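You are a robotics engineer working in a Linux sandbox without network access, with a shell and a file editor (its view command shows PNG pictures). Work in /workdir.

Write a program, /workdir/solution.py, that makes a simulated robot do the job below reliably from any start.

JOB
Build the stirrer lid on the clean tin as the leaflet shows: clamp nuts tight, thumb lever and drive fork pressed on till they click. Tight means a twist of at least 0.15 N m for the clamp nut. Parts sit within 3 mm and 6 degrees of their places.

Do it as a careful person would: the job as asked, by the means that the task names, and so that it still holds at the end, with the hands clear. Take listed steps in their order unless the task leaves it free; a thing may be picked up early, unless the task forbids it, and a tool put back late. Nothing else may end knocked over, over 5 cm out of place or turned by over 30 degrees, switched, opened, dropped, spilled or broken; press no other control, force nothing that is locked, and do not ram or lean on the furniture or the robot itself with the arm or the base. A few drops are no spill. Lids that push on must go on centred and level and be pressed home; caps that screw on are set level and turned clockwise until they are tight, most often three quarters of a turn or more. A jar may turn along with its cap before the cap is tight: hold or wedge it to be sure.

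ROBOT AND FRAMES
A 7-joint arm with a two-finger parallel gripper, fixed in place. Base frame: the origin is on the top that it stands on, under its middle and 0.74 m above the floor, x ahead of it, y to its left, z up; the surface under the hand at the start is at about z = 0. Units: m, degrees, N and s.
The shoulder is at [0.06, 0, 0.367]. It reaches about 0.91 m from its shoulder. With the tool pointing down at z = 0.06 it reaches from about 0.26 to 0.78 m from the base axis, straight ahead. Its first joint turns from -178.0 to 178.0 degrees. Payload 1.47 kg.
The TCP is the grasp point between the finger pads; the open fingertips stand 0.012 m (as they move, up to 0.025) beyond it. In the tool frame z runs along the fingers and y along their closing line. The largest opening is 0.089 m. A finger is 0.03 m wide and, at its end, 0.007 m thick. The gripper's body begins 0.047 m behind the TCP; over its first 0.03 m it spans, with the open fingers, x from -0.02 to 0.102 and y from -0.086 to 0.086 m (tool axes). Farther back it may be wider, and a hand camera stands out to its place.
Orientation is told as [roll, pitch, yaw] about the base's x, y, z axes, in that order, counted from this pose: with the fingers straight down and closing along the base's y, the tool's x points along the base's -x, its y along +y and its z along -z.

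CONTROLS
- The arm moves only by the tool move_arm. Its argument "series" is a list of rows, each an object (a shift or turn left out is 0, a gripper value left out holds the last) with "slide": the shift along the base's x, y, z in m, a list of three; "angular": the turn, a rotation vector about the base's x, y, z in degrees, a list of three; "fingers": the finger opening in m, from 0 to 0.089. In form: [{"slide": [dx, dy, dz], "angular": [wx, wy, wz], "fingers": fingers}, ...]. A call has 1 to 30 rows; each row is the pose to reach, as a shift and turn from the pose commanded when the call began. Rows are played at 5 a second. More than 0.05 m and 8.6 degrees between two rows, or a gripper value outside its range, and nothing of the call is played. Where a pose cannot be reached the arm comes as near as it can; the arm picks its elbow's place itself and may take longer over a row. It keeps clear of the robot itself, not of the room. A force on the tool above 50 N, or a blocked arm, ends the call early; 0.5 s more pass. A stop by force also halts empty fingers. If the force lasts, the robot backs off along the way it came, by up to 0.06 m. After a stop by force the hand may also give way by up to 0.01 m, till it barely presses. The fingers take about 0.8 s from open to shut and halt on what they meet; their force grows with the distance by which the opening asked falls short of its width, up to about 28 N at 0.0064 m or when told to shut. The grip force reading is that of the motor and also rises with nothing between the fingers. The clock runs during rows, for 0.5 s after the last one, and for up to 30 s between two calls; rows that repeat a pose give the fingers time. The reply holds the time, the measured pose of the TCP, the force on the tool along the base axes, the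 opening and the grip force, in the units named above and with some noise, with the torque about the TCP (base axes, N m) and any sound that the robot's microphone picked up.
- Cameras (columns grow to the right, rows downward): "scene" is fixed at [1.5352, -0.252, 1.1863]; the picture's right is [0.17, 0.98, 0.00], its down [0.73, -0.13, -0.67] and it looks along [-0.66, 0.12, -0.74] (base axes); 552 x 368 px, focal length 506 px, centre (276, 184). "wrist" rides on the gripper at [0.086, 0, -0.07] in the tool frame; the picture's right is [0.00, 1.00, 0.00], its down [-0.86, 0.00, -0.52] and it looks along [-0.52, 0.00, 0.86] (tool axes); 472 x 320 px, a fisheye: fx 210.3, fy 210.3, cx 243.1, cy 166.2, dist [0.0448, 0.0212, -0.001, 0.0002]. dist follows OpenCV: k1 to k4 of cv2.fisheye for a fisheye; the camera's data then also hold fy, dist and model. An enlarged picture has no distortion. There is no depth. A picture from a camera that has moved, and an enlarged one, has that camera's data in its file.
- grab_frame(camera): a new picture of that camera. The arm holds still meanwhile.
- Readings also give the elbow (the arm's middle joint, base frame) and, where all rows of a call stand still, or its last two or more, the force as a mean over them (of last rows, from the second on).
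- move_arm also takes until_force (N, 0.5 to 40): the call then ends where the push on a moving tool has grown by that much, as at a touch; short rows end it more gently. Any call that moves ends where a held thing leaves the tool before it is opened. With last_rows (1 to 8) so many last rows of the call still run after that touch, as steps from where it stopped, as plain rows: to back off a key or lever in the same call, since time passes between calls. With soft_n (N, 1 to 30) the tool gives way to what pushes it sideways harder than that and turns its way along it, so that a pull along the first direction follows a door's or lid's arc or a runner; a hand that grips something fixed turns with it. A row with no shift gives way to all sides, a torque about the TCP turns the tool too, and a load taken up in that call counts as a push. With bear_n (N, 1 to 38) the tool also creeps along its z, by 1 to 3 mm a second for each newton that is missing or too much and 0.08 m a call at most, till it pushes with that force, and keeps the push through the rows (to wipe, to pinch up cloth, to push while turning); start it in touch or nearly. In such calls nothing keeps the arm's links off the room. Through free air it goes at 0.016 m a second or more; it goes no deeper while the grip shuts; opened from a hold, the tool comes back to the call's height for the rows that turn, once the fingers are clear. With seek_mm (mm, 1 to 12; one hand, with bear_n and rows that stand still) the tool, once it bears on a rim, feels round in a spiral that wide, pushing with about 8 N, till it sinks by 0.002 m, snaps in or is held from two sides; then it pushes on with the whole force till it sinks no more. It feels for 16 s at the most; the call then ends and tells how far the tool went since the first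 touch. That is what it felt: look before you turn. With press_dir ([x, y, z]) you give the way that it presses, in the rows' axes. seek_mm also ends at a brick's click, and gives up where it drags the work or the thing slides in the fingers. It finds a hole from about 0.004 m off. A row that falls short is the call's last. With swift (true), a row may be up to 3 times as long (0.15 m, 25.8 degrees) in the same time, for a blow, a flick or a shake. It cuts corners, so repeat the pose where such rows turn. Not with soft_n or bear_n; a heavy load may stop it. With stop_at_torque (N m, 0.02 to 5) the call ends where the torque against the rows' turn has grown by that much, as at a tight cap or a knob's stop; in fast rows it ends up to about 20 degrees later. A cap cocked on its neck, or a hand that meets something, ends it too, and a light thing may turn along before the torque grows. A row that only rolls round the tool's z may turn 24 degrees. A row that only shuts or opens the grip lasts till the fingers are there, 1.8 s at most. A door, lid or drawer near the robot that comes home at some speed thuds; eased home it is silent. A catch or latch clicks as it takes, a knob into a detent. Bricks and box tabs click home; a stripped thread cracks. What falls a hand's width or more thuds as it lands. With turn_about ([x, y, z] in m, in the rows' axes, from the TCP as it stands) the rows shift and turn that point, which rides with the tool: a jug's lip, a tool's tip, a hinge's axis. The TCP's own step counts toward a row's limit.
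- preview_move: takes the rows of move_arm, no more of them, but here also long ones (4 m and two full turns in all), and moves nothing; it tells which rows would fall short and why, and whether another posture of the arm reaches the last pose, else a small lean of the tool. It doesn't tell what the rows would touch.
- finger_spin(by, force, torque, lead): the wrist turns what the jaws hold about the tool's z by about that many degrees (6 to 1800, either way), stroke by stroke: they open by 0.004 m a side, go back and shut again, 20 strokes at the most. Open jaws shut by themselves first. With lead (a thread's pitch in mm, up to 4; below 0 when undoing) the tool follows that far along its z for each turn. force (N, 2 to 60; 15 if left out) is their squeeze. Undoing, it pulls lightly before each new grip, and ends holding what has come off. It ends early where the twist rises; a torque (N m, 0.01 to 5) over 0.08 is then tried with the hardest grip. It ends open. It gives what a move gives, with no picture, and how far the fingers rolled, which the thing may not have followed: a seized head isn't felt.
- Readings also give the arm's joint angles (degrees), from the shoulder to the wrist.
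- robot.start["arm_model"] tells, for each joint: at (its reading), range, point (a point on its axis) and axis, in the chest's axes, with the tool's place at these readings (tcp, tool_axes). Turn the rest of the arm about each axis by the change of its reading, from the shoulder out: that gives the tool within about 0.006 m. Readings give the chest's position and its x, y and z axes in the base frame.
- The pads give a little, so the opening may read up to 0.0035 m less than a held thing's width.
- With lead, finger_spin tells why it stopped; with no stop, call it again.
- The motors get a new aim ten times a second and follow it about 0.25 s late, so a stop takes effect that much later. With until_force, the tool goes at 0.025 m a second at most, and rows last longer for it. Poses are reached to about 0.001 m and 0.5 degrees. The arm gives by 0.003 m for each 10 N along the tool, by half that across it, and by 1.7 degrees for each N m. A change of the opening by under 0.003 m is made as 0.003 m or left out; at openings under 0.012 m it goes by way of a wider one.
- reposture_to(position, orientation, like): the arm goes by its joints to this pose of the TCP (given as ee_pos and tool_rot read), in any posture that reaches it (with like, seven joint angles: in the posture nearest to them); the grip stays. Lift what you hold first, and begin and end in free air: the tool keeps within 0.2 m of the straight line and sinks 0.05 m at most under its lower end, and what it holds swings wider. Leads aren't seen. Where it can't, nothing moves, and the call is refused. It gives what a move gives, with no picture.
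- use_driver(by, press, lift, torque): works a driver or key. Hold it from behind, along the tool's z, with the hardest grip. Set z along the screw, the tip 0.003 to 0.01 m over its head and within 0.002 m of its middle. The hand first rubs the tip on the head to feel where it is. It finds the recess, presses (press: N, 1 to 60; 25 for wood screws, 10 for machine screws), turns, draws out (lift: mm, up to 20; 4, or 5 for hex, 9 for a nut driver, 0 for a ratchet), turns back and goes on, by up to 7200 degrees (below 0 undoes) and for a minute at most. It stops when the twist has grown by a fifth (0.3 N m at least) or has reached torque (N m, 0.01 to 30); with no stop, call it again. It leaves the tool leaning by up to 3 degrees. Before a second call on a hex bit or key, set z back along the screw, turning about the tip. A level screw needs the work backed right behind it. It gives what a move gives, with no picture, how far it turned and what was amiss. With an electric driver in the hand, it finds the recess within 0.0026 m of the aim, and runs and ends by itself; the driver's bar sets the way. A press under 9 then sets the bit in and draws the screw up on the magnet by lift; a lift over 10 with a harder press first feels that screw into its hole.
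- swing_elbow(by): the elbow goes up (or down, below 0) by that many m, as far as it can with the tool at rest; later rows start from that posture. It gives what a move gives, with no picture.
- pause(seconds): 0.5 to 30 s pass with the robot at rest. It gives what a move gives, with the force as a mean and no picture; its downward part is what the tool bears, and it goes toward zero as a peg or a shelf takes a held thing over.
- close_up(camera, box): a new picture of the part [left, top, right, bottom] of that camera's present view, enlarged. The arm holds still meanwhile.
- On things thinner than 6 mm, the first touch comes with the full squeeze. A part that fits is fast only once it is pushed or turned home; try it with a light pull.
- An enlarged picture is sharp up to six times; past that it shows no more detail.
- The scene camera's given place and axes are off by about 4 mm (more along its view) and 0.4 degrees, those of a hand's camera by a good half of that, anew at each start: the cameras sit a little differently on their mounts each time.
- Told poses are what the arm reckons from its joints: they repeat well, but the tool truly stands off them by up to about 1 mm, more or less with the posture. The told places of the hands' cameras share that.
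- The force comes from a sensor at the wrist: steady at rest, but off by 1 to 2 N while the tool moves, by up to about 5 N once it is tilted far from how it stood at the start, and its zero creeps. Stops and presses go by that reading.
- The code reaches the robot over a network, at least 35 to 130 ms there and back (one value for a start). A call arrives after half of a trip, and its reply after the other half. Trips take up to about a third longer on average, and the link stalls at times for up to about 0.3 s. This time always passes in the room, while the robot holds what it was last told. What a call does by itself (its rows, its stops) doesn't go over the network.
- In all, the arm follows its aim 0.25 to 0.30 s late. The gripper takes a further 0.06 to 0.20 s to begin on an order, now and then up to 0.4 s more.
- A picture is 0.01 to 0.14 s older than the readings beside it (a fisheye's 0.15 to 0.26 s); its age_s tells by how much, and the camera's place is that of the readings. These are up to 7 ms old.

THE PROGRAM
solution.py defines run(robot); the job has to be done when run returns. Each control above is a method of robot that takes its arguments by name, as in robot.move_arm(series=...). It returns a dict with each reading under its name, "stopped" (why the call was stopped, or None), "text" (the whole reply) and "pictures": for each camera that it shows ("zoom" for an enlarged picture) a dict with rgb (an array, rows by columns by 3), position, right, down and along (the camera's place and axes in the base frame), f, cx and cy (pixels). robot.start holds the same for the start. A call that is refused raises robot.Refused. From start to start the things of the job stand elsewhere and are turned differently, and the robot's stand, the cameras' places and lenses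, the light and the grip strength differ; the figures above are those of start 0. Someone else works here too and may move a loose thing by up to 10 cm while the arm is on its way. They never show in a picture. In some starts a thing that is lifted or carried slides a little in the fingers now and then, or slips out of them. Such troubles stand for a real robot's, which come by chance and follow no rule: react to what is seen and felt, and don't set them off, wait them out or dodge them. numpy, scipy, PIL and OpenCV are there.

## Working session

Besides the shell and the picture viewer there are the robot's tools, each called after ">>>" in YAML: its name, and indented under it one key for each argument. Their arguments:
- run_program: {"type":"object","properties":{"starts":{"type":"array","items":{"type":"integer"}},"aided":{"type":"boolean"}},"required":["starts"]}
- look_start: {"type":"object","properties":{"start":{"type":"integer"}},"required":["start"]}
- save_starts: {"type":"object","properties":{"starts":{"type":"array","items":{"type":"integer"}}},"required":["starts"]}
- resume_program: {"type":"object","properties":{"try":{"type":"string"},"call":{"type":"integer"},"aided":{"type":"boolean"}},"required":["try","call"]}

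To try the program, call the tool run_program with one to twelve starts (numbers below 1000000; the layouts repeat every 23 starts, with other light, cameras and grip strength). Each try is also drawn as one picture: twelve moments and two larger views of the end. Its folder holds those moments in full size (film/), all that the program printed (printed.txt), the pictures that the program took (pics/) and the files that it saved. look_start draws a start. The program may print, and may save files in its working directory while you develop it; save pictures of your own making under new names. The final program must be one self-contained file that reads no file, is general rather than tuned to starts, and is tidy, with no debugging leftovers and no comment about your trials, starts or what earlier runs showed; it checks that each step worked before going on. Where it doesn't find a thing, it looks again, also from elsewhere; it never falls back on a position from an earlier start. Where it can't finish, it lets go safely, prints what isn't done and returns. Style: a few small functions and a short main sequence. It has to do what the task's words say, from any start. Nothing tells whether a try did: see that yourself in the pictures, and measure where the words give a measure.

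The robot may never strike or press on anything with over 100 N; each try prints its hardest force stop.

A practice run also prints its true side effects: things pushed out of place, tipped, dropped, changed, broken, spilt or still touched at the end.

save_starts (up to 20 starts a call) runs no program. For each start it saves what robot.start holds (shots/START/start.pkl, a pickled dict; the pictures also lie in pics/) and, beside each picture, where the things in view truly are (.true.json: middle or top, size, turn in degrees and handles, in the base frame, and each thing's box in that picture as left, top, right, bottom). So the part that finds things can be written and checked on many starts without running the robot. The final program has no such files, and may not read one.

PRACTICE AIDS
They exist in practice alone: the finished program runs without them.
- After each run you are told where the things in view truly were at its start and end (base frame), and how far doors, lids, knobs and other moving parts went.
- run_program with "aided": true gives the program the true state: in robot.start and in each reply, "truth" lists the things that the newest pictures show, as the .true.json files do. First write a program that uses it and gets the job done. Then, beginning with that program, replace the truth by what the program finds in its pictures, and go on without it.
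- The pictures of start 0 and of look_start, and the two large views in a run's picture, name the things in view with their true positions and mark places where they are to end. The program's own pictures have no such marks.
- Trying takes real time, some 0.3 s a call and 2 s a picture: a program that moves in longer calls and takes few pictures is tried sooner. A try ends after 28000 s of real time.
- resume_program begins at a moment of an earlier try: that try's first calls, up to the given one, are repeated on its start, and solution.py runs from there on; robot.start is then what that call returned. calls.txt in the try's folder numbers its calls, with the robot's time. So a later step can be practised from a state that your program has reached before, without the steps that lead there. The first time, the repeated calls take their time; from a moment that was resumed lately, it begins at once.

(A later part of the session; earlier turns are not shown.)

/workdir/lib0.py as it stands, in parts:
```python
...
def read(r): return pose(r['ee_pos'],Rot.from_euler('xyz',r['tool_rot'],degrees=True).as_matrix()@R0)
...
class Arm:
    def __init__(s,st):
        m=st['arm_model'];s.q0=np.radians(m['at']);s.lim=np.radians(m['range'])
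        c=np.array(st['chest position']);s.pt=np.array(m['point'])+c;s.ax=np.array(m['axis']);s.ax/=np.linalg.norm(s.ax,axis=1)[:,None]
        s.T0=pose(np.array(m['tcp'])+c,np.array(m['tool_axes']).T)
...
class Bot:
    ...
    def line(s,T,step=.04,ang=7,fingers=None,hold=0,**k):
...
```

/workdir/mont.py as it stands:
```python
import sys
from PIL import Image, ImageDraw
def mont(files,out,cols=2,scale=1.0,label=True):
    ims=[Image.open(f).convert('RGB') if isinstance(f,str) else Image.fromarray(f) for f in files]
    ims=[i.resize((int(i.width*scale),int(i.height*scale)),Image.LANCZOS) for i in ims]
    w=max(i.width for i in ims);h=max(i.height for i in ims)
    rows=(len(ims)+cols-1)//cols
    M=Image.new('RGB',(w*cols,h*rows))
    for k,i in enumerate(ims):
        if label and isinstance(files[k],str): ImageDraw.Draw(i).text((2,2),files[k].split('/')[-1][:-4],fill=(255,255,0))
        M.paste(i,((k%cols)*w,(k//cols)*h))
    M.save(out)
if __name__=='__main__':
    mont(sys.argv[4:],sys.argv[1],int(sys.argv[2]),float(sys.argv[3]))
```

View /workdir/tmp/a.png

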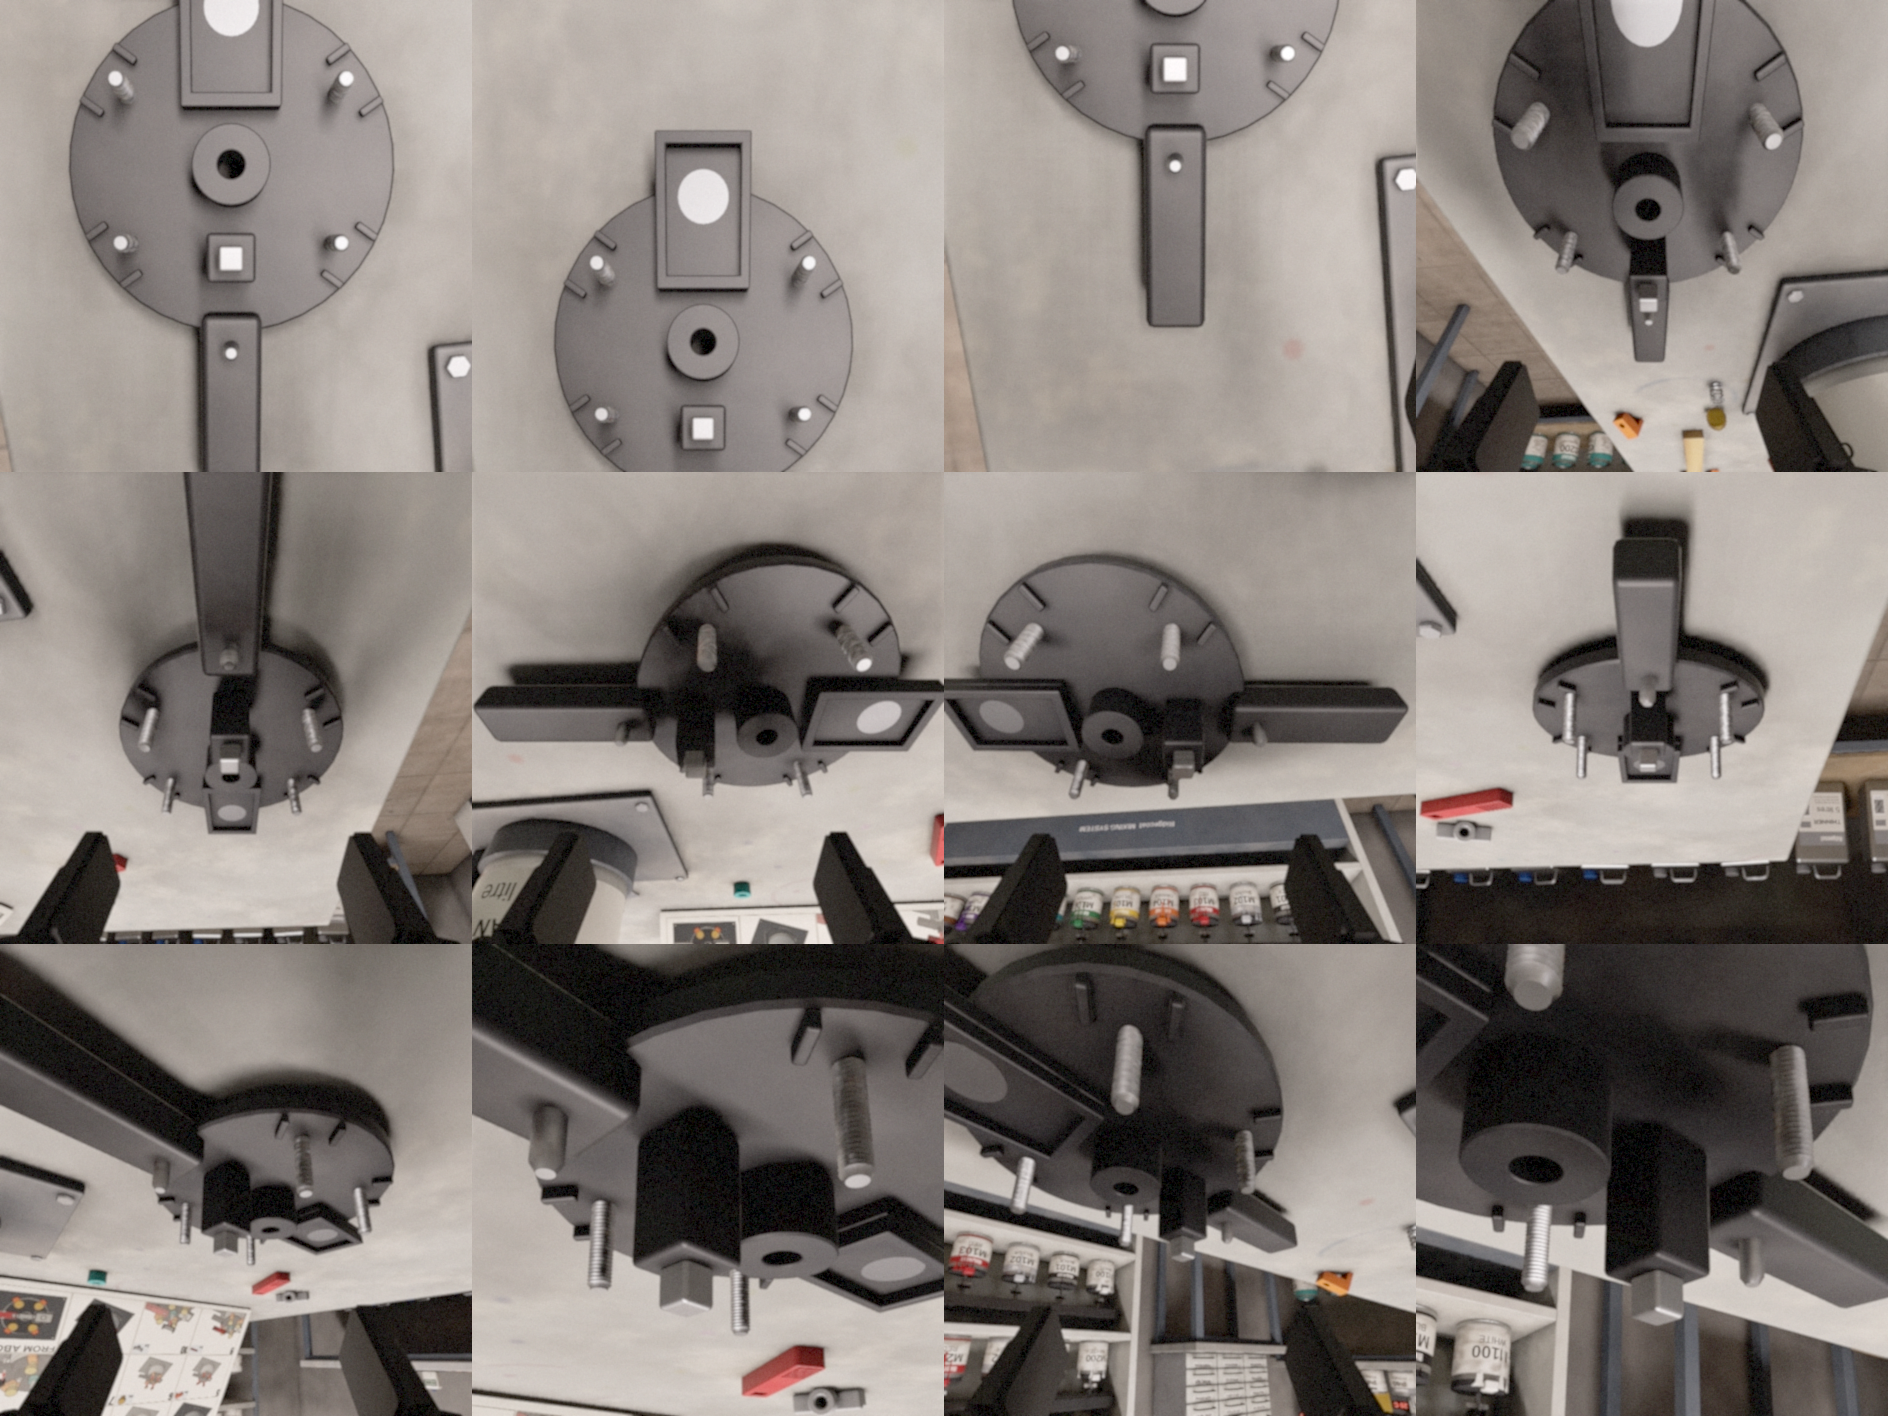

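View /workdir/tmp/b.png

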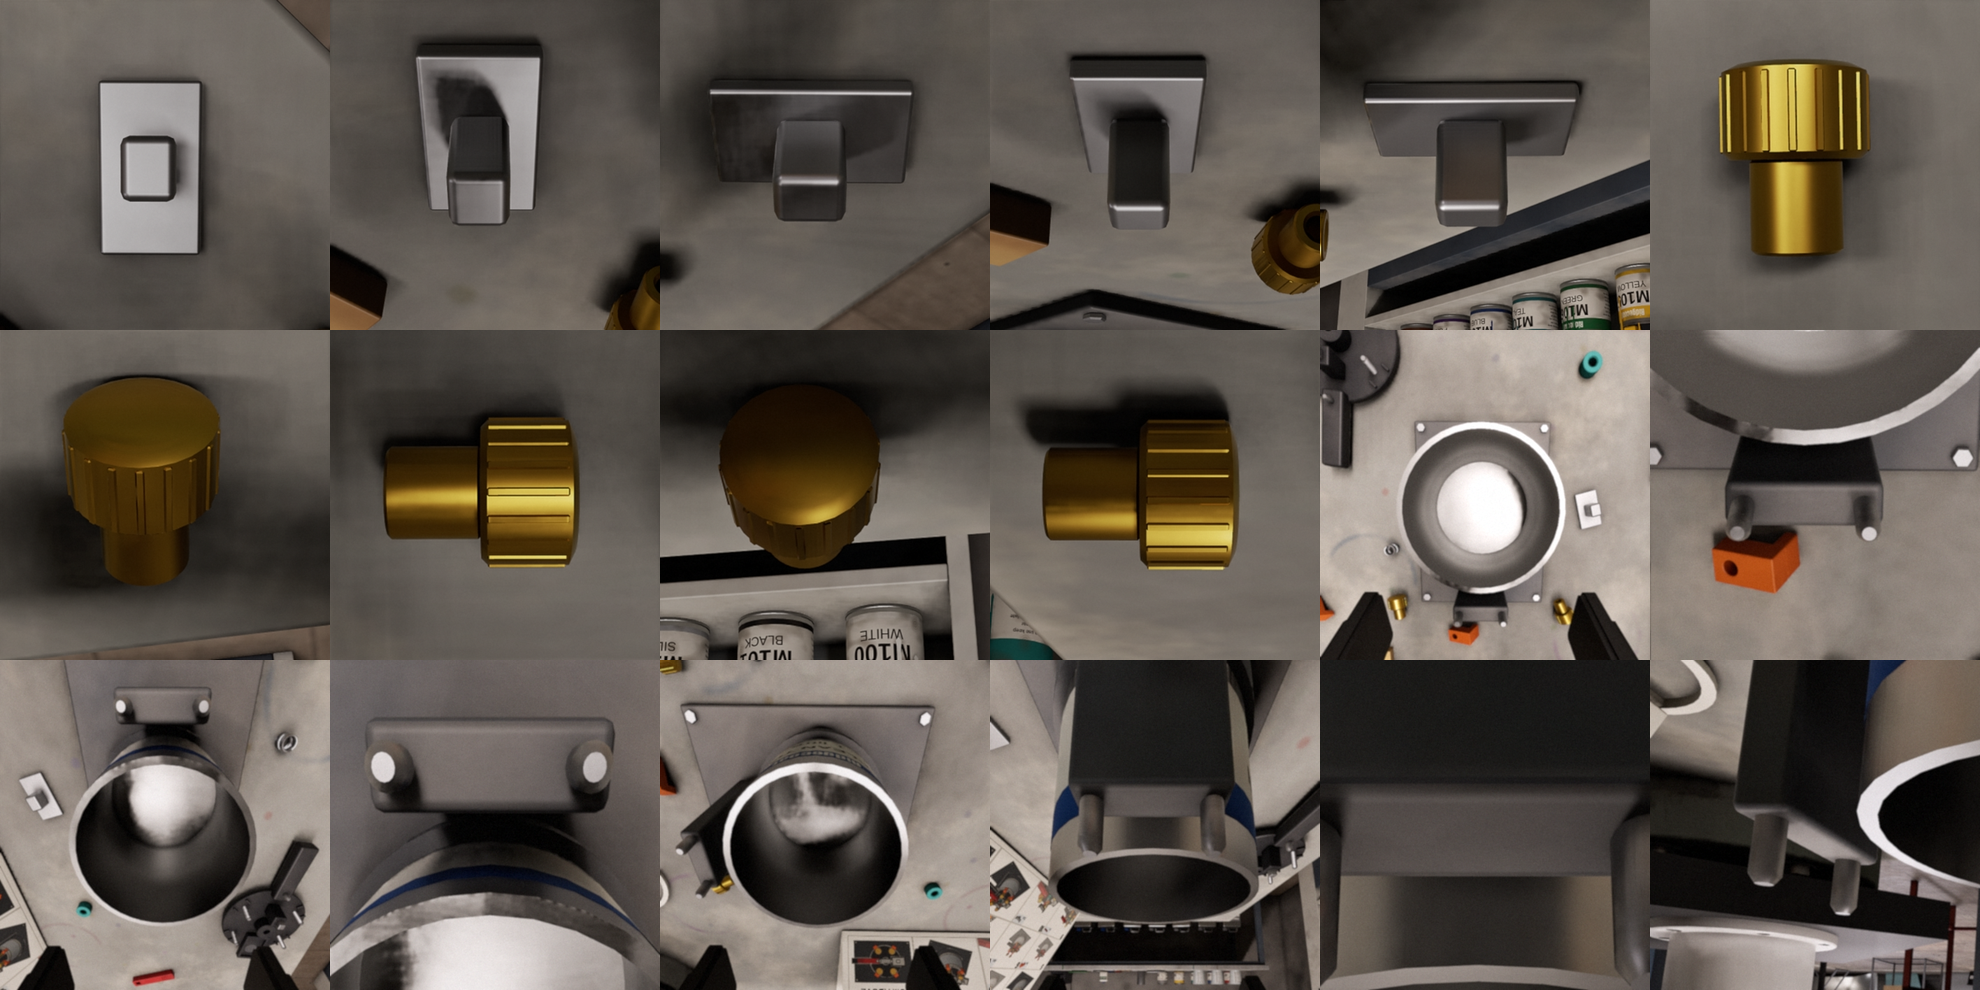

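```bash
cd /workdir; mkdir -p src; cat > src/a_geom.py <<'EOF'
import itertools
from dataclasses import dataclass, field
from functools import lru_cache

import cv2
import numpy as np
from numpy.linalg import inv, norm
from scipy.spatial.transform import Rotation

# Lengths are in mm and angles in degrees; a pose is a 4 x 4 matrix.

X, Y, Z = np.eye(3)


def pose(place=(0, 0, 0), turn=(0, 0, 0)):
    """Pose from a place and a rotation vector."""
    T = np.eye(4)
    T[:3, :3] = Rotation.from_rotvec(np.radians(turn)).as_matrix()
    T[:3, 3] = place
    return T


def turned(axis, angle):
    return pose(turn=axis * angle)


def turn_of(T):
    return np.degrees(Rotation.from_matrix(T[..., :3, :3]).as_rotvec())


def carry(T, points):
    return points @ T[:3, :3].T + T[:3, 3]


def unit(v):
    return v / (norm(v, axis=-1, keepdims=True) + 1e-12)


# ---------------------------------------------------------------- shapes

def box(x, y, z, corner=0.0, frame=np.eye(4), sign=1):
    """A block over three ranges, with rounded upright corners; sign -1 cuts it away."""
    low, high = np.transpose([x, y, z])
    return frame @ pose((low + high) / 2), np.abs(high - low) / 2, corner, sign


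def rod(radius, z, x=0.0, y=0.0, frame=np.eye(4), sign=1):
    return box((x - radius, x + radius), (y - radius, y + radius), z, radius, frame, sign)


def outline(half, corner, step):
    """Points round a rounded rectangle, and their outward normals."""
    points, normals = [], []
    for k, (sx, sy) in enumerate([(1, 1), (-1, 1), (-1, -1), (1, -1)]):
        centre = (half[:2] - corner) * (sx, sy)
        arc = (np.arange(n := round(1.57 * corner / step)) + 0.5) / max(n, 1)
        for a in (k + arc) * np.pi / 2:
            normals.append((np.cos(a), np.sin(a)))
            points.append(centre + corner * np.array(normals[-1]))
        out = np.array([(0, 1), (-1, 0), (0, -1), (1, 0)][k])
        length = 2 * (half[k % 2] - corner)
        for s in (np.arange(n := int(np.ceil(length / step - 1e-6))) + 0.5) / max(n, 1):
            normals.append(out)
            points.append(centre + corner * out + s * length * np.array([-out[1], out[0]]))
    return np.pad(np.reshape(points, (-1, 2)), ((0, 0), (0, 1))), np.pad(np.reshape(normals, (-1, 2)), ((0, 0), (0, 1)))


class Shape:
    """A union of blocks, less the cut ones. It knows its distance field and its edges."""

    def __init__(self, *blocks, step=2.0):
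        frames, halves, corners, signs = map(np.array, zip(*blocks))
        self.blocks, self.step = blocks, step
        self.into = inv(frames).astype(np.float32)
        self.half, self.corner, self.solid = halves.astype(np.float32), corners.astype(np.float32), signs > 0
        rims, uprights = [], []
        for T, half, corner, sign in blocks:
            R = T[:3, :3]
            points, normals = outline(half, corner, step)
            for end in (-1, 1):
                rims.append(np.hstack([carry(T, points + end * half[2] * Z), normals @ R.T,
                                       np.tile(end * R[:, 2], (len(points), 1))]))
            count = int(np.ceil(2 * half[2] / step))
            centres = {(sx * (half[0] - corner) + 0.0, sy * (half[1] - corner) + 0.0) for sx in (-1, 1) for sy in (-1, 1)}
            for (x, y), z in itertools.product(centres, (np.arange(count) + 0.5) / count * 2 - 1):
                if corner == 0:
                    rims.append([np.r_[carry(T, np.array([x, y, z * half[2]])), R[:, 0], R[:, 1]]])
                elif sign > 0:
                    uprights.append(np.r_[carry(T, np.array([x, y, z * half[2]])), R[:, 2], corner])
        point, a, b = np.split(np.vstack(rims), 3, axis=1)
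        filled = sum(self.distance(point + 0.2 * (i * a + j * b)) < 0 for i in (-1, 1) for j in (-1, 1))
        self.points, self.tangents = point[filled % 2 == 1], np.cross(a, b)[filled % 2 == 1]
        self.uprights = np.reshape(uprights, (-1, 7))

    def distance(self, points):
        """Signed distance, a little short of the true one off the corners."""
        p = np.reshape(points, (-1, 3)).astype(np.float32).T
        q = np.abs(self.into[:, :3, :3] @ p + self.into[:, :3, 3:]) - self.half[..., None]
        r = self.corner[:, None]
        x, y = q[:, 0] + r, q[:, 1] + r
        d = np.maximum(np.hypot(np.maximum(x, 0), np.maximum(y, 0)) + np.minimum(np.maximum(x, y), 0) - r, q[:, 2])
        d = np.maximum(d[self.solid].min(0), -d[~self.solid].min(0, initial=np.inf))
        return d.reshape(np.shape(points)[:-1])

    def hides(self, points, eye):
        """Which of the points this shape covers as seen from the eye."""
        rays = eye - points
        length = norm(rays, axis=1)
        hidden, gone, live = np.zeros(len(points), bool), np.full(len(points), 0.6), np.arange(len(points))
        while len(live):
            d = self.distance(points[live] + rays[live] * (gone / length)[live, None])
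            hidden[live] = d < -0.08
            gone[live] += np.maximum(d, 0.25 * gone[live])
            live = live[~hidden[live] & (gone[live] < length[live])]
        return hidden

    def edges(self, eye):
        """The edge points and their directions that are seen from the eye."""
        centre, axis, radius = np.split(self.uprights, [3, 6], axis=1)
        toward = eye - centre
        toward -= axis * np.sum(toward * axis, 1, keepdims=True)
        cos = np.minimum(radius / norm(toward, axis=1, keepdims=True), 1)
        sides = np.vstack([centre + radius * (cos * unit(toward) + s * np.sqrt(1 - cos ** 2) * unit(np.cross(axis, toward)))
                           for s in (-1, 1)])
        bare = self.distance(sides) > -0.02
        points = np.vstack([self.points, sides[bare]])
        tangents = np.vstack([self.tangents, np.vstack([axis, axis])[bare]])
        seen = ~self.hides(points, eye) & (np.abs(np.sum(unit(eye - points) * tangents, 1)) < 0.97)
        return points[seen], tangents[seen]
EOF
cat > meas.py <<'EOF'
# development: joint fit of shape parameters, poses and camera mount
import sys,pickle
exec(open('/workdir/src/a_geom.py').read())
from mont import mont
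class V:
    def __init__(s,c):
        R=np.array([c['right'],c['down'],c['along']]).T;u,_,vt=np.linalg.svd(R)
        s.T=np.eye(4);s.T[:3,:3]=u@vt;s.T[:3,3]=np.array(c['position'])*1000
        s.f=c['f'];s.c=np.array([c['cx'],c['cy']])-.5;s.rgb=c['rgb'];s.meta=c
        L=np.log(cv2.GaussianBlur(c['rgb'].astype(np.float32),(0,0),.8)+12)
        m=L.mean(2,keepdims=True);s.L=m+1.5*(L-m)
    def proj(s,P,fix=np.eye(4)):
        p=carry(inv(s.T@fix),P);return p[...,:2]/p[...,2:]*s.f+s.c
def match(v,uv,n,R):
    t=np.arange(-R-1,R+1.1,.5);tg=n[:,::-1]*[1,-1]
    prof=sum(cv2.remap(v.L,(uv[:,None]+t[None,:,None]*n[:,None]+k*tg[:,None]).astype(np.float32),None,cv2.INTER_LINEAR,borderMode=cv2.BORDER_REPLICATE) for k in(-1.5,0,1.5))/3
    g=norm(prof[:,2:]-prof[:,:-2],axis=2);t=t[1:-1]
    pk=(g[:,1:-1]>g[:,2:])&(g[:,1:-1]>=g[:,:-2])
    sc=np.where(pk,np.sqrt(g[:,1:-1])*np.exp(-.5*(t[1:-1]/(R*.7))**2),0);i=sc.argmax(1)+1;r=np.arange(len(i))
    a,b,c=g[r,i-1],g[r,i],g[r,i+1];off=t[i]+.25*(a-c)/np.minimum(a-2*b+c,-1e-9)
    return off,np.where(sc.max(1)>0,np.clip((b-.015)/.06,0,1),0)
def draw(v,items,fix=np.eye(4),k=1,gamma=.7):
    im=cv2.resize((255*(v.rgb/255.)**gamma).astype(np.uint8),None,fx=k,fy=k,interpolation=cv2.INTER_CUBIC)
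    for sh,T in items:
        P,_=sh.edges((inv(T)@v.T@fix)[:3,3])
        for u in (v.proj(carry(T,P),fix)+.5)*k-.5:
            if abs(u).max()<5000: cv2.circle(im,tuple(np.round(u*16).astype(int)),12,(0,255,0),-1,cv2.LINE_AA,4)
    return im
def corr(v,sh,T,fix,R):
    P,t=sh.edges((inv(T)@v.T@fix)[:3,3]);W=carry(T,P);uv=v.proj(W,fix);d=unit(v.proj(carry(T,P+.1*t),fix)-uv);n=d[:,::-1]*[1,-1]
    h,w=v.rgb.shape[:2];ok=(uv>4).all(1)&(uv<[w-5,h-5]).all(1)&(carry(inv(v.T@fix),W)[:,2]>10)
    P,uv,n=P[ok],uv[ok],n[ok]
    if not len(P):return P,uv,n,np.zeros(0),np.zeros(0)
    scale=v.f/carry(inv(v.T@fix),carry(T,P))[:,2]
    off,wt=match(v,uv,n,max(2,R*np.median(scale)))
    return P,uv+off[:,None]*n,n,wt,scale
def solve(groups,fix,free_fix=True,Rs=(4,3,2,1.5,1,.7,.5,.5),vb=True):
    """groups: dict(make, par(dict), free(list), T, dof(list of 6 idx), views)"""
    for R in Rs:
        rows=[];N=6+sum(len(g['dof'])+len(g['free']) for g in groups);o=6;H=np.zeros((N,N));b=np.zeros(N);res=[]
        for g in groups:
            sh=g['make'](**g['par']);alts=[g['make'](**{**g['par'],k:g['par'][k]+.05}) for k in g['free']];g['o']=o;g['r']=[]
            for v in g['views']:
                P,m,n,w,sc=corr(v,sh,g['T'],fix,R)
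                if not len(P):continue
                f=lambda P,T,F:np.sum((v.proj(carry(T,P),F)-m)*n,1)/sc
                r=f(P,g['T'],fix);J=np.zeros((len(r),N))
                for i in range(6):
                    e=np.eye(6)[i]*.01;D=pose(e[:3],e[3:])
                    if free_fix:J[:,i]=(f(P,g['T'],fix@D)-r)/.01
                    if i in g['dof']:J[:,o+g['dof'].index(i)]=(f(P,pose(g['T'][:3,3])@D@pose(-g['T'][:3,3])@g['T'],fix)-r)/.01
                for j,a in enumerate(alts):
                    Q=np.vstack([a.points,a.edges((inv(g['T'])@v.T@fix)[:3,3])[0]])
                    from scipy.spatial import cKDTree
                    dd,ii=cKDTree(Q).query(P);J[:,o+len(g['dof'])+j]=np.where(dd<.15,(f(Q[ii],g['T'],fix)-r)/.05,0)
                w=w/(1+(r/(R*.3))**2)**2;H+=J.T@(J*w[:,None]);b+=J.T@(w*r);g['r'].append(np.sqrt((w*r*r).sum()/(w.sum()+1e-9)))
            o+=len(g['dof'])+len(g['free'])
        x=-np.linalg.solve(H+np.eye(N)*.5,b);fix=fix@pose(x[:3],x[3:6])
        for g in groups:
            e=np.zeros(6);e[g['dof']]=x[g['o']:g['o']+len(g['dof'])];g['T']=pose(g['T'][:3,3])@pose(e[:3],e[3:])@pose(-g['T'][:3,3])@g['T']
            for j,k in enumerate(g['free']):g['par'][k]+=x[g['o']+len(g['dof'])+j]
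    if vb:
        print('fix',fix[:3,3].round(2),turn_of(fix).round(3))
        for g in groups:print(g['make'].__name__,g['T'][:3,3].round(2),Rotation.from_matrix(g['T'][:3,:3]).as_euler('xyz',degrees=True).round(2),{k:round(float(v),2) for k,v in g['par'].items()},np.round(np.mean(g['r']),3))
    return fix
def ortho(v,T,xr,yr,s,fix=np.eye(4),gamma=.6,grid=10):
    xs=np.arange(xr[0],xr[1],1/s);ys=np.arange(yr[0],yr[1],1/s);A,B=np.meshgrid(xs,ys)
    uv=v.proj(carry(T,np.stack([A,B,0*A],-1)),fix).astype(np.float32)
    im=(255*(cv2.remap(v.rgb,uv,None,cv2.INTER_CUBIC)/255.)**gamma).astype(np.uint8);o=im.copy()
    for x in range(int(np.ceil(xr[0]/grid))*grid,int(xr[1]),grid):
        u=int(round((x-xr[0])*s));cv2.line(o,(u,0),(u,9999),(0,255,255),1);cv2.putText(im,str(x),(u+1,10),0,.35,(255,0,0))
    for y in range(int(np.ceil(yr[0]/grid))*grid,int(yr[1]),grid):
        u=int(round((y-yr[0])*s));cv2.line(o,(0,u),(9999,u),(0,255,255),1);cv2.putText(im,str(y),(1,u-1),0,.35,(255,0,0))
    return cv2.addWeighted(im,.8,o,.2,0)
def load(f): return [V(c) for c in pickle.load(open(f,'rb'))]
EOF
python3 - <<'EOF'
from meas import *
L=load('tmp/t1.pkl');S=load('tmp/s1.pkl')
T=pose([700,4,0],[0,0,128]);F=pose([497,-3,0],[0,0,135]);side=turned(X,-90)
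ims=[ortho(L[0],T@pose([0,0,13]),(-105,105),(-65,65),4),ortho(L[16],T@side,(-105,105),(-75,55),4),ortho(L[36],F@pose([0,0,130]),(-90,120),(-90,90),4),ortho(L[44],F@side,(-90,120),(-170,10),4)]
mont(ims,'tmp/a.png',2)
EOF
```

```text
(no output)
```

View /workdir/tmp/a.png

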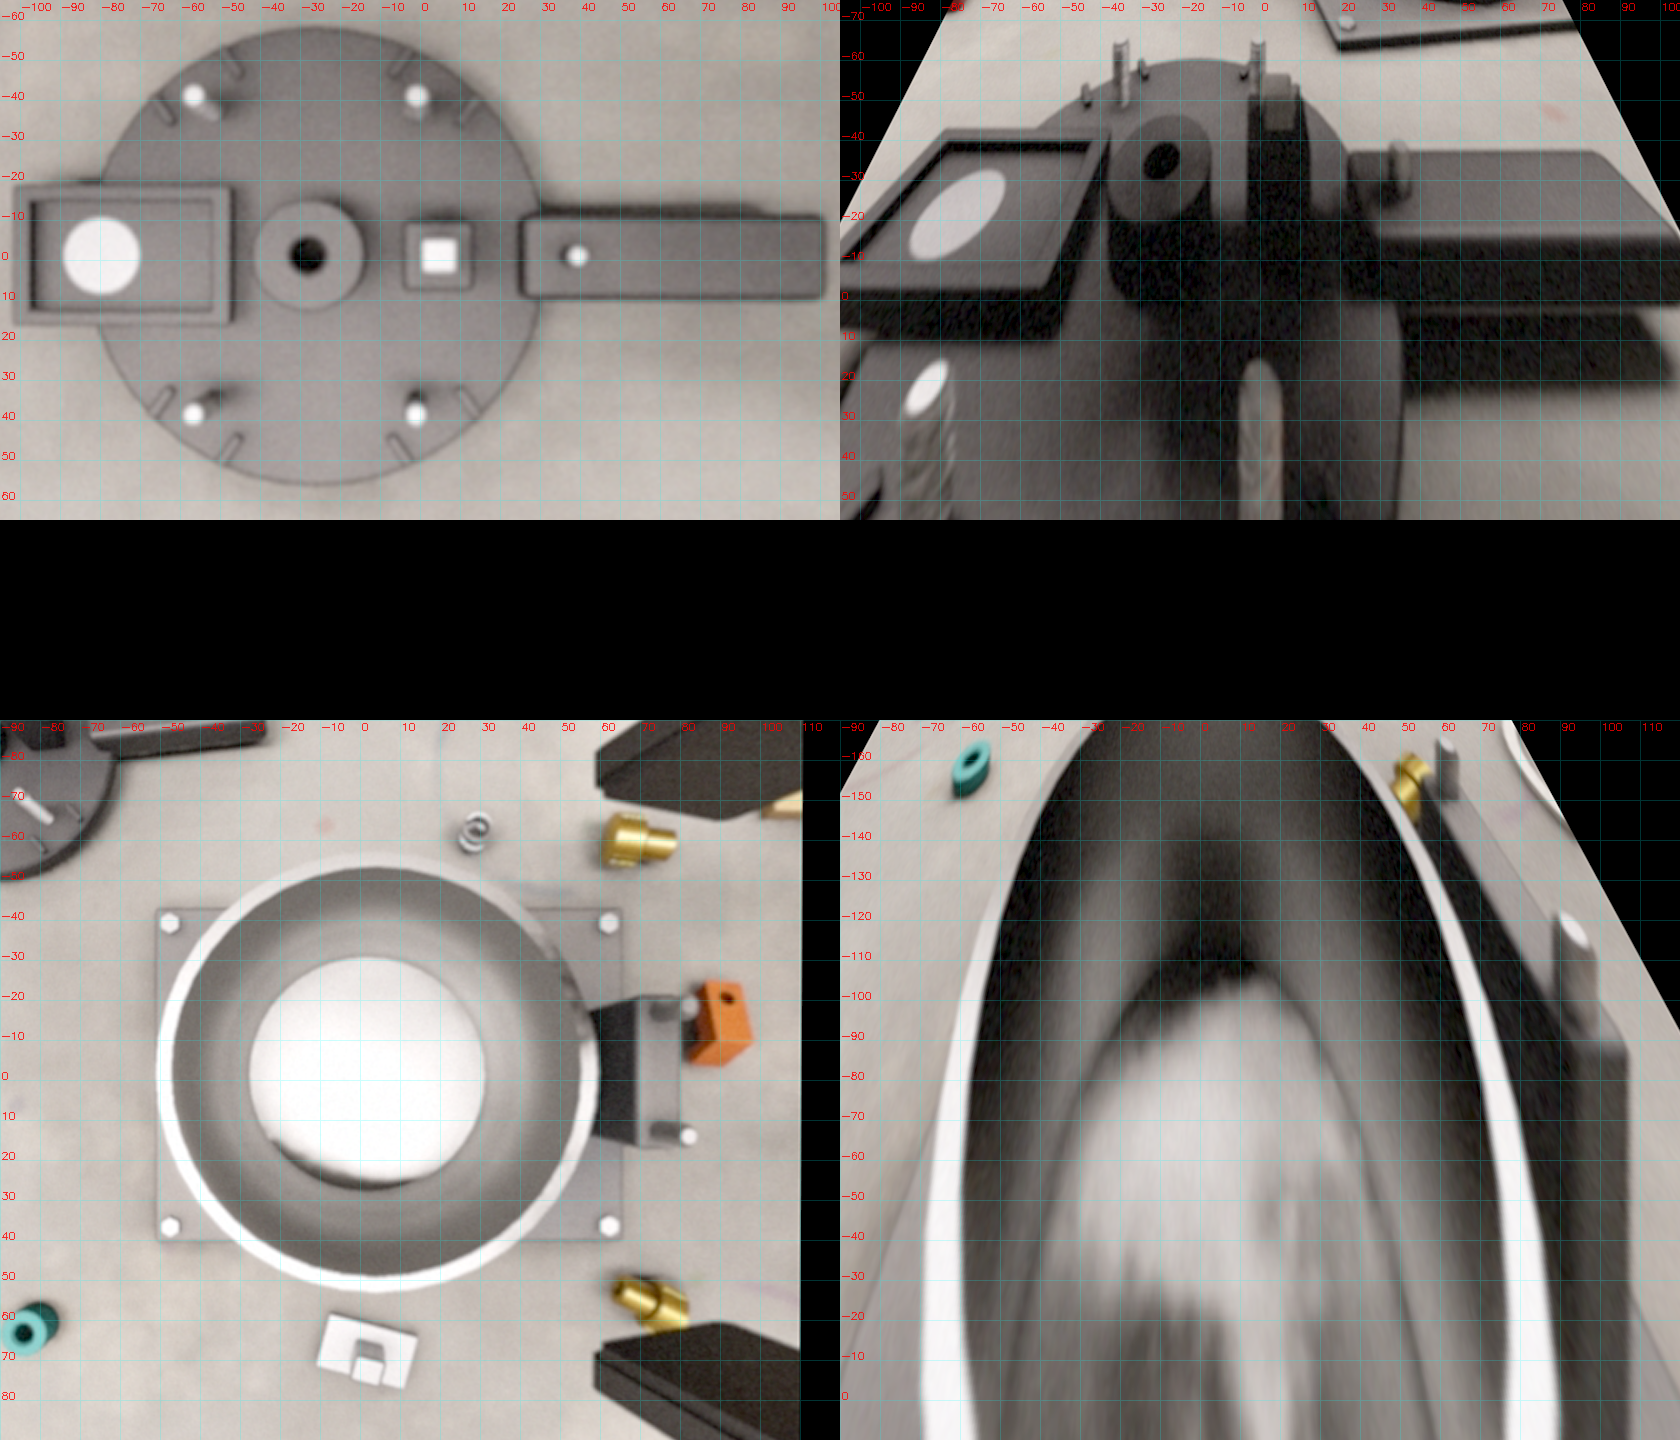

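```bash
cd /workdir; cat > m1.py <<'EOF'
from meas import *
L=load('tmp/t1.pkl');S=load('tmp/s1.pkl')
def jig(x0,x1,yw,zp,ro,ri,zt,p0,p1,pw,zq,pinx,piny,pinz,rb,zb,zf):
    return Shape(box((x0,x1),(-yw,yw),(0,zp)),rod(ro,(zp,zt)),rod(ri,(zf,zt+1),sign=-1),box((p0,p1),(-pw,pw),(zp,zq),1.5),
      rod(2.5,(zq,pinz),pinx,piny),rod(2.5,(zq,pinz),pinx,-piny),rod(rb,(zp,zb)))
def lid(r,z0,z1,hr,hz,hole,k0,k1,kw,kz,q0,q1,qw,qz,px,pw,pz,gw,h0,h1,hw,hb,ht,sx,sz,ax,ay,bx,by,st,sr):
    return Shape(rod(50,(0,z0)),rod(r,(z0,z1)),rod(hr,(z1,hz)),rod(hole,(-1,hz+1),sign=-1),box((k0,k1),(-kw,kw),(z1,kz)),box((q0,q1),(-qw,qw),(qz,kz+1),sign=-1),
      box((px-pw,px+pw),(-pw,pw),(z1,pz),1),box((px-gw,px+gw),(-gw,gw),(pz,53)),box((h0,h1),(-hw,hw),(hb,ht),2),rod(2.7,(ht,sz),sx),
      *[rod(sr,(z1,st),x,y*s) for x,y in((ax,ay),(bx,by)) for s in(1,-1)])
J=dict(make=jig,par=dict(x0=-85,x1=105,yw=72,zp=6,ro=55,ri=51,zt=132,p0=64,p1=76,pw=19,zq=132,pinx=70,piny=14.5,pinz=146,rb=60,zb=24,zf=10),T=pose([495,1,0],[0,0,135]),dof=[0,1,5],views=L[36:])
D=dict(make=lid,par=dict(r=57.5,z0=6,z1=12,hr=12.5,hz=30,hole=4.5,k0=-69,k1=-19,kw=16.3,kz=24,q0=-66,q1=-22,qw=13,qz=20,px=28,pw=7.3,pz=44,gw=4,h0=51,h1=125,hw=10,hb=8,ht=22,sx=62,sz=33,ax=25,ay=36,bx=-25,by=36,st=35,sr=3),T=pose([700,4,0],[0,0,128])@pose([-27,-1,0]),dof=[0,1,5],views=L[:36])
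if __name__=='__main__':
    mont([draw(L[i],[(D['make'](**D['par']),D['T'])]) for i in(2,12,16,20,28,32)]+[draw(L[i],[(J['make'](**J['par']),J['T'])]) for i in(36,40,42,44,46,50)],'tmp/a.png',4)
EOF
python3 m1.py
```

```text
(no output)
```

View /workdir/tmp/a.png

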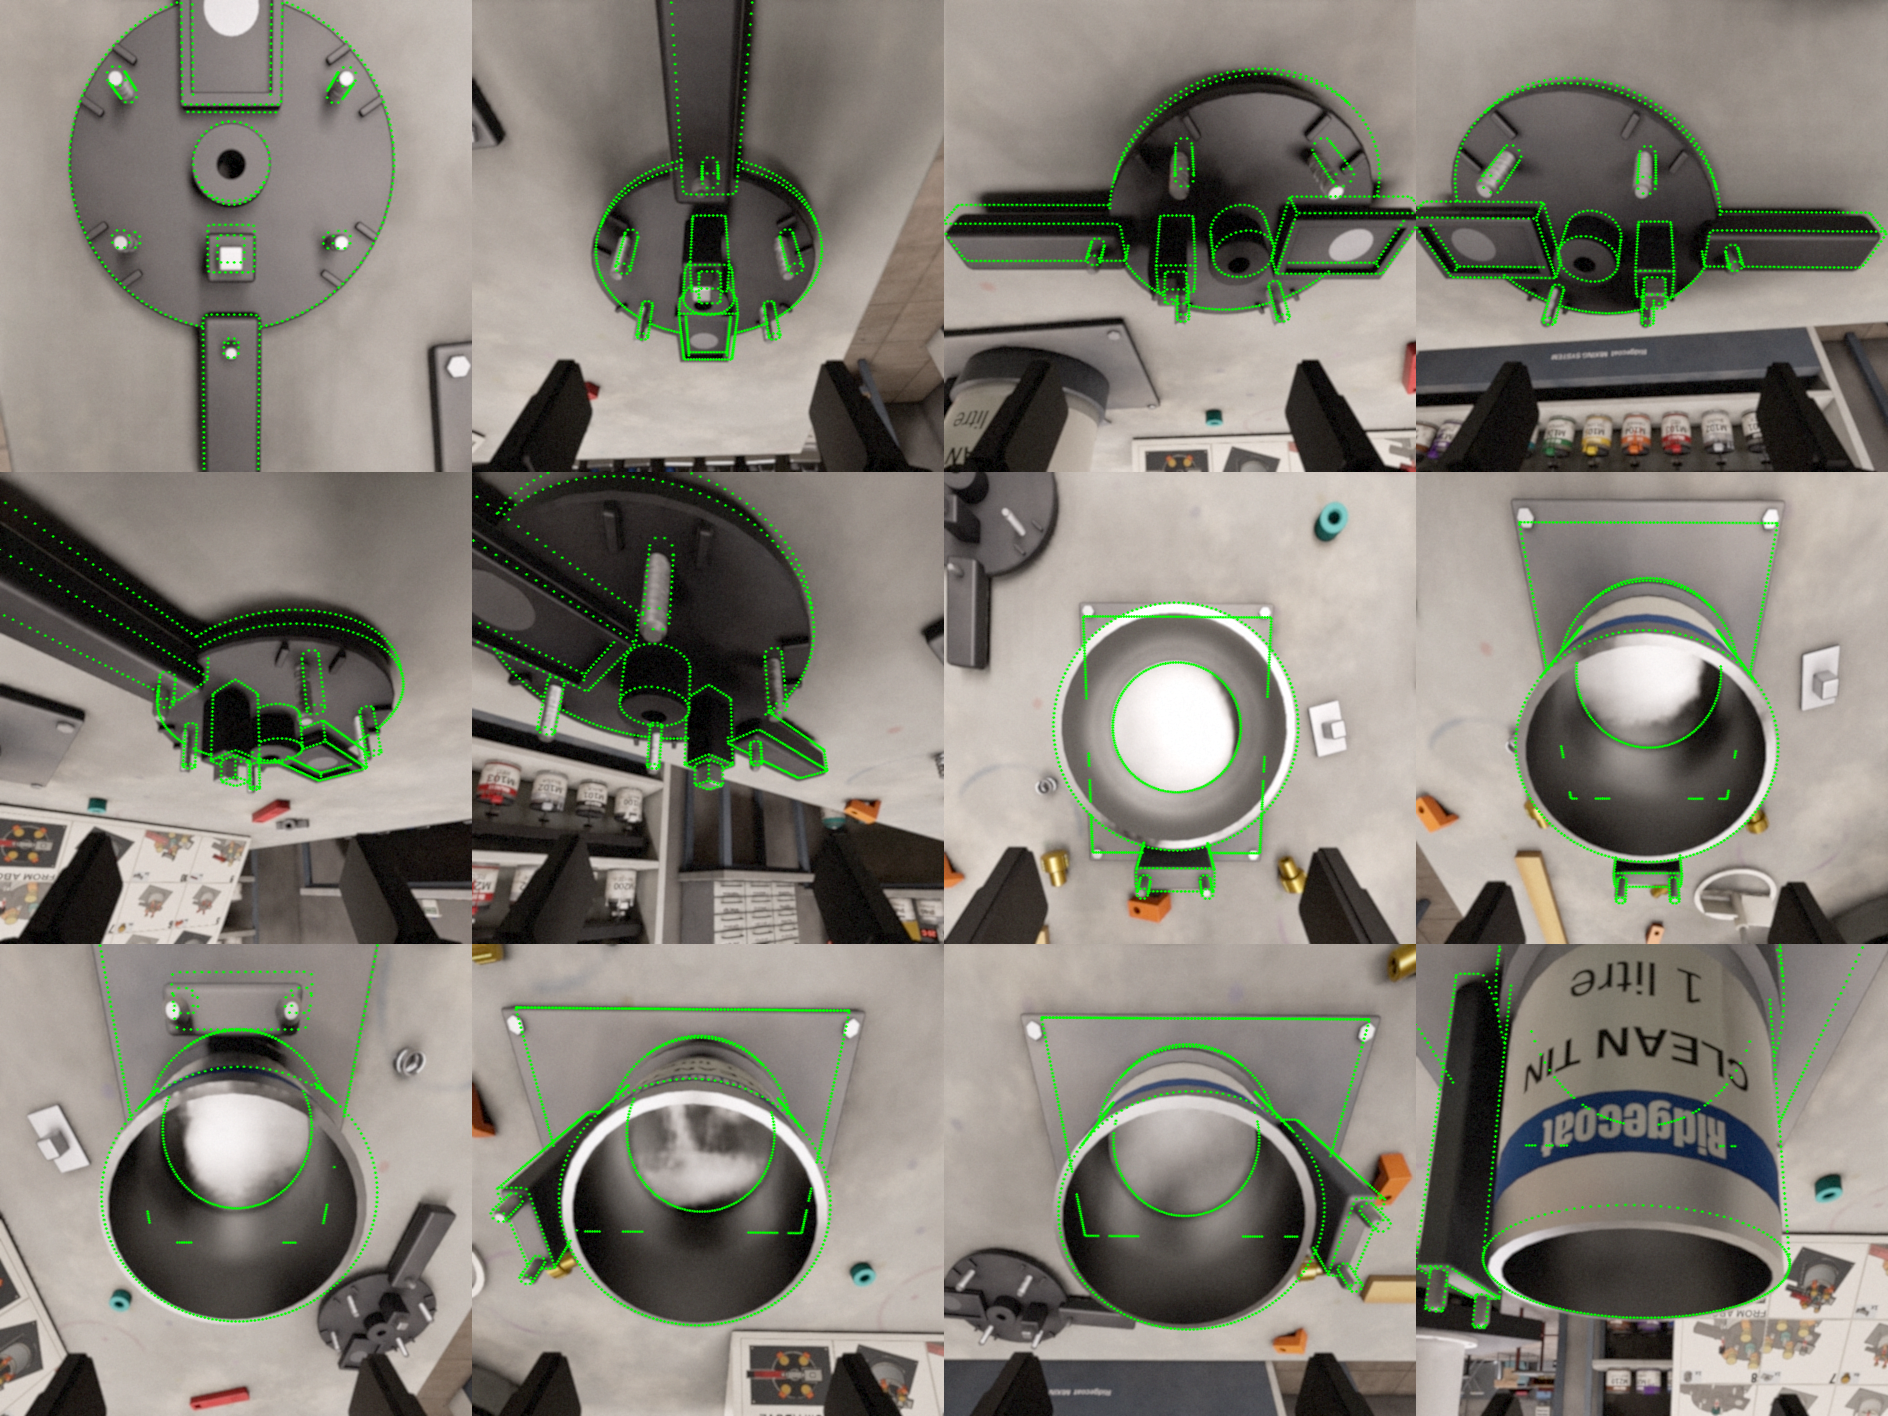

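```bash
cd /workdir; sed -i 's/gone\[live\] += np.maximum(d, 0.25 \* gone\[live\])/gone[live] += np.maximum(d, np.minimum(0.5 * gone[live], 3))/' src/a_geom.py; sed -i 's/(zf,zt+1)/(zf,zt)/; s/(-1,hz+1)/(0,hz)/; s/(qz,kz+1)/(qz,kz)/; s/x0=-85,x1=105,yw=72/x0=-95,x1=110,yw=75/; s/zt=132/zt=135/; s/zq=132/zq=135/; s/pinz=146/pinz=149/; s/z1=12,hr=12.5,hz=30/z1=13,hr=12.5,hz=31/; s/px=28/px=30/; s/hb=8,ht=22/hb=8,ht=24/' m1.py; python3 - <<'EOF'
from m1 import *
import time;t=time.time()
fix=np.eye(4)
fj,fd=list(J['par']),list(D['par'])
J['free']=['zt','zq','pinz','x0','x1','yw'];D['free']=[]
D['views']=[v for i,v in enumerate(L[:36]) if i%4 or i<8]
fix=solve([J,D],fix,Rs=(6,5,4,3,2))
J['free']=fj;D['free']=fd
fix=solve([J,D],fix,Rs=(2.5,2,1.5,1,.8,.6))
print(time.time()-t)
pickle.dump((fix,J['par'],J['T'],D['par'],D['T']),open('tmp/m1.pkl','wb'))
mont([draw(L[i],[(D['make'](**D['par']),D['T'])],fix) for i in(2,13,17,21,30,34)]+[draw(L[i],[(J['make'](**J['par']),J['T'])],fix) for i in(36,40,42,44,46,50)],'tmp/a.png',4)
EOF
```

```text
fix [ 1.43 -1.7  -1.24] [-0.245 -0.125 -0.114]
jig [4.9507e+02 8.0000e-02 0.0000e+00] [  0.     0.   135.01] {'x0': -93.89, 'x1': 112.96, 'yw': 74.45, 'zp': 6.0, 'ro': 55.0, 'ri': 51.0, 'zt': 131.86, 'p0': 64.0, 'p1': 76.0, 'pw': 19.0, 'zq': 130.74, 'pinx': 70.0, 'piny': 14.5, 'pinz': 146.7, 'rb': 60.0, 'zb': 24.0, 'zf': 10.0} 0.396
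lid [716.9  -17.14   0.  ] [  0.     0.   128.19] {'r': 57.5, 'z0': 6.0, 'z1': 13.0, 'hr': 12.5, 'hz': 31.0, 'hole': 4.5, 'k0': -69.0, 'k1': -19.0, 'kw': 16.3, 'kz': 24.0, 'q0': -66.0, 'q1': -22.0, 'qw': 13.0, 'qz': 20.0, 'px': 30.0, 'pw': 7.3, 'pz': 44.0, 'gw': 4.0, 'h0': 51.0, 'h1': 125.0, 'hw': 10.0, 'hb': 8.0, 'ht': 24.0, 'sx': 62.0, 'sz': 33.0, 'ax': 25.0, 'ay': 36.0, 'bx': -25.0, 'by': 36.0, 'st': 35.0, 'sr': 3.0} 0.379
fix [ 1.79 -1.63 -2.6 ] [-0.288 -0.125 -0.13 ]
jig [ 4.9527e+02 -4.1000e-01  0.0000e+00] [  0.     0.   135.04] {'x0': -94.08, 'x1': 114.63, 'yw': 75.17, 'zp': 5.21, 'ro': 55.12, 'ri': 50.98, 'zt': 132.21, 'p0': 65.69, 'p1': 77.08, 'pw': 19.45, 'zq': 129.97, 'pinx': 71.45, 'piny': 14.85, 'pinz': 145.91, 'rb': 60.05, 'zb': 24.13, 'zf': 12.51} 0.13
lid [716.49 -17.35   0.  ] [  0.     0.   128.15] {'r': 57.8, 'z0': 6.66, 'z1': 13.71, 'hr': 12.72, 'hz': 32.2, 'hole': 4.43, 'k0': -68.93, 'k1': -19.77, 'kw': 16.53, 'kz': 24.09, 'q0': -67.67, 'q1': -23.25, 'qw': 13.52, 'qz': 19.88, 'px': 29.89, 'pw': 7.54, 'pz': 43.45, 'gw': 3.59, 'h0': 51.26, 'h1': 124.08, 'hw': 10.58, 'hb': 8.77, 'ht': 24.21, 'sx': 61.9, 'sz': 33.16, 'ax': 25.18, 'ay': 36.1, 'bx': -25.35, 'by': 36.03, 'st': 35.7, 'sr': 2.79} 0.132
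59.01035118103027
```

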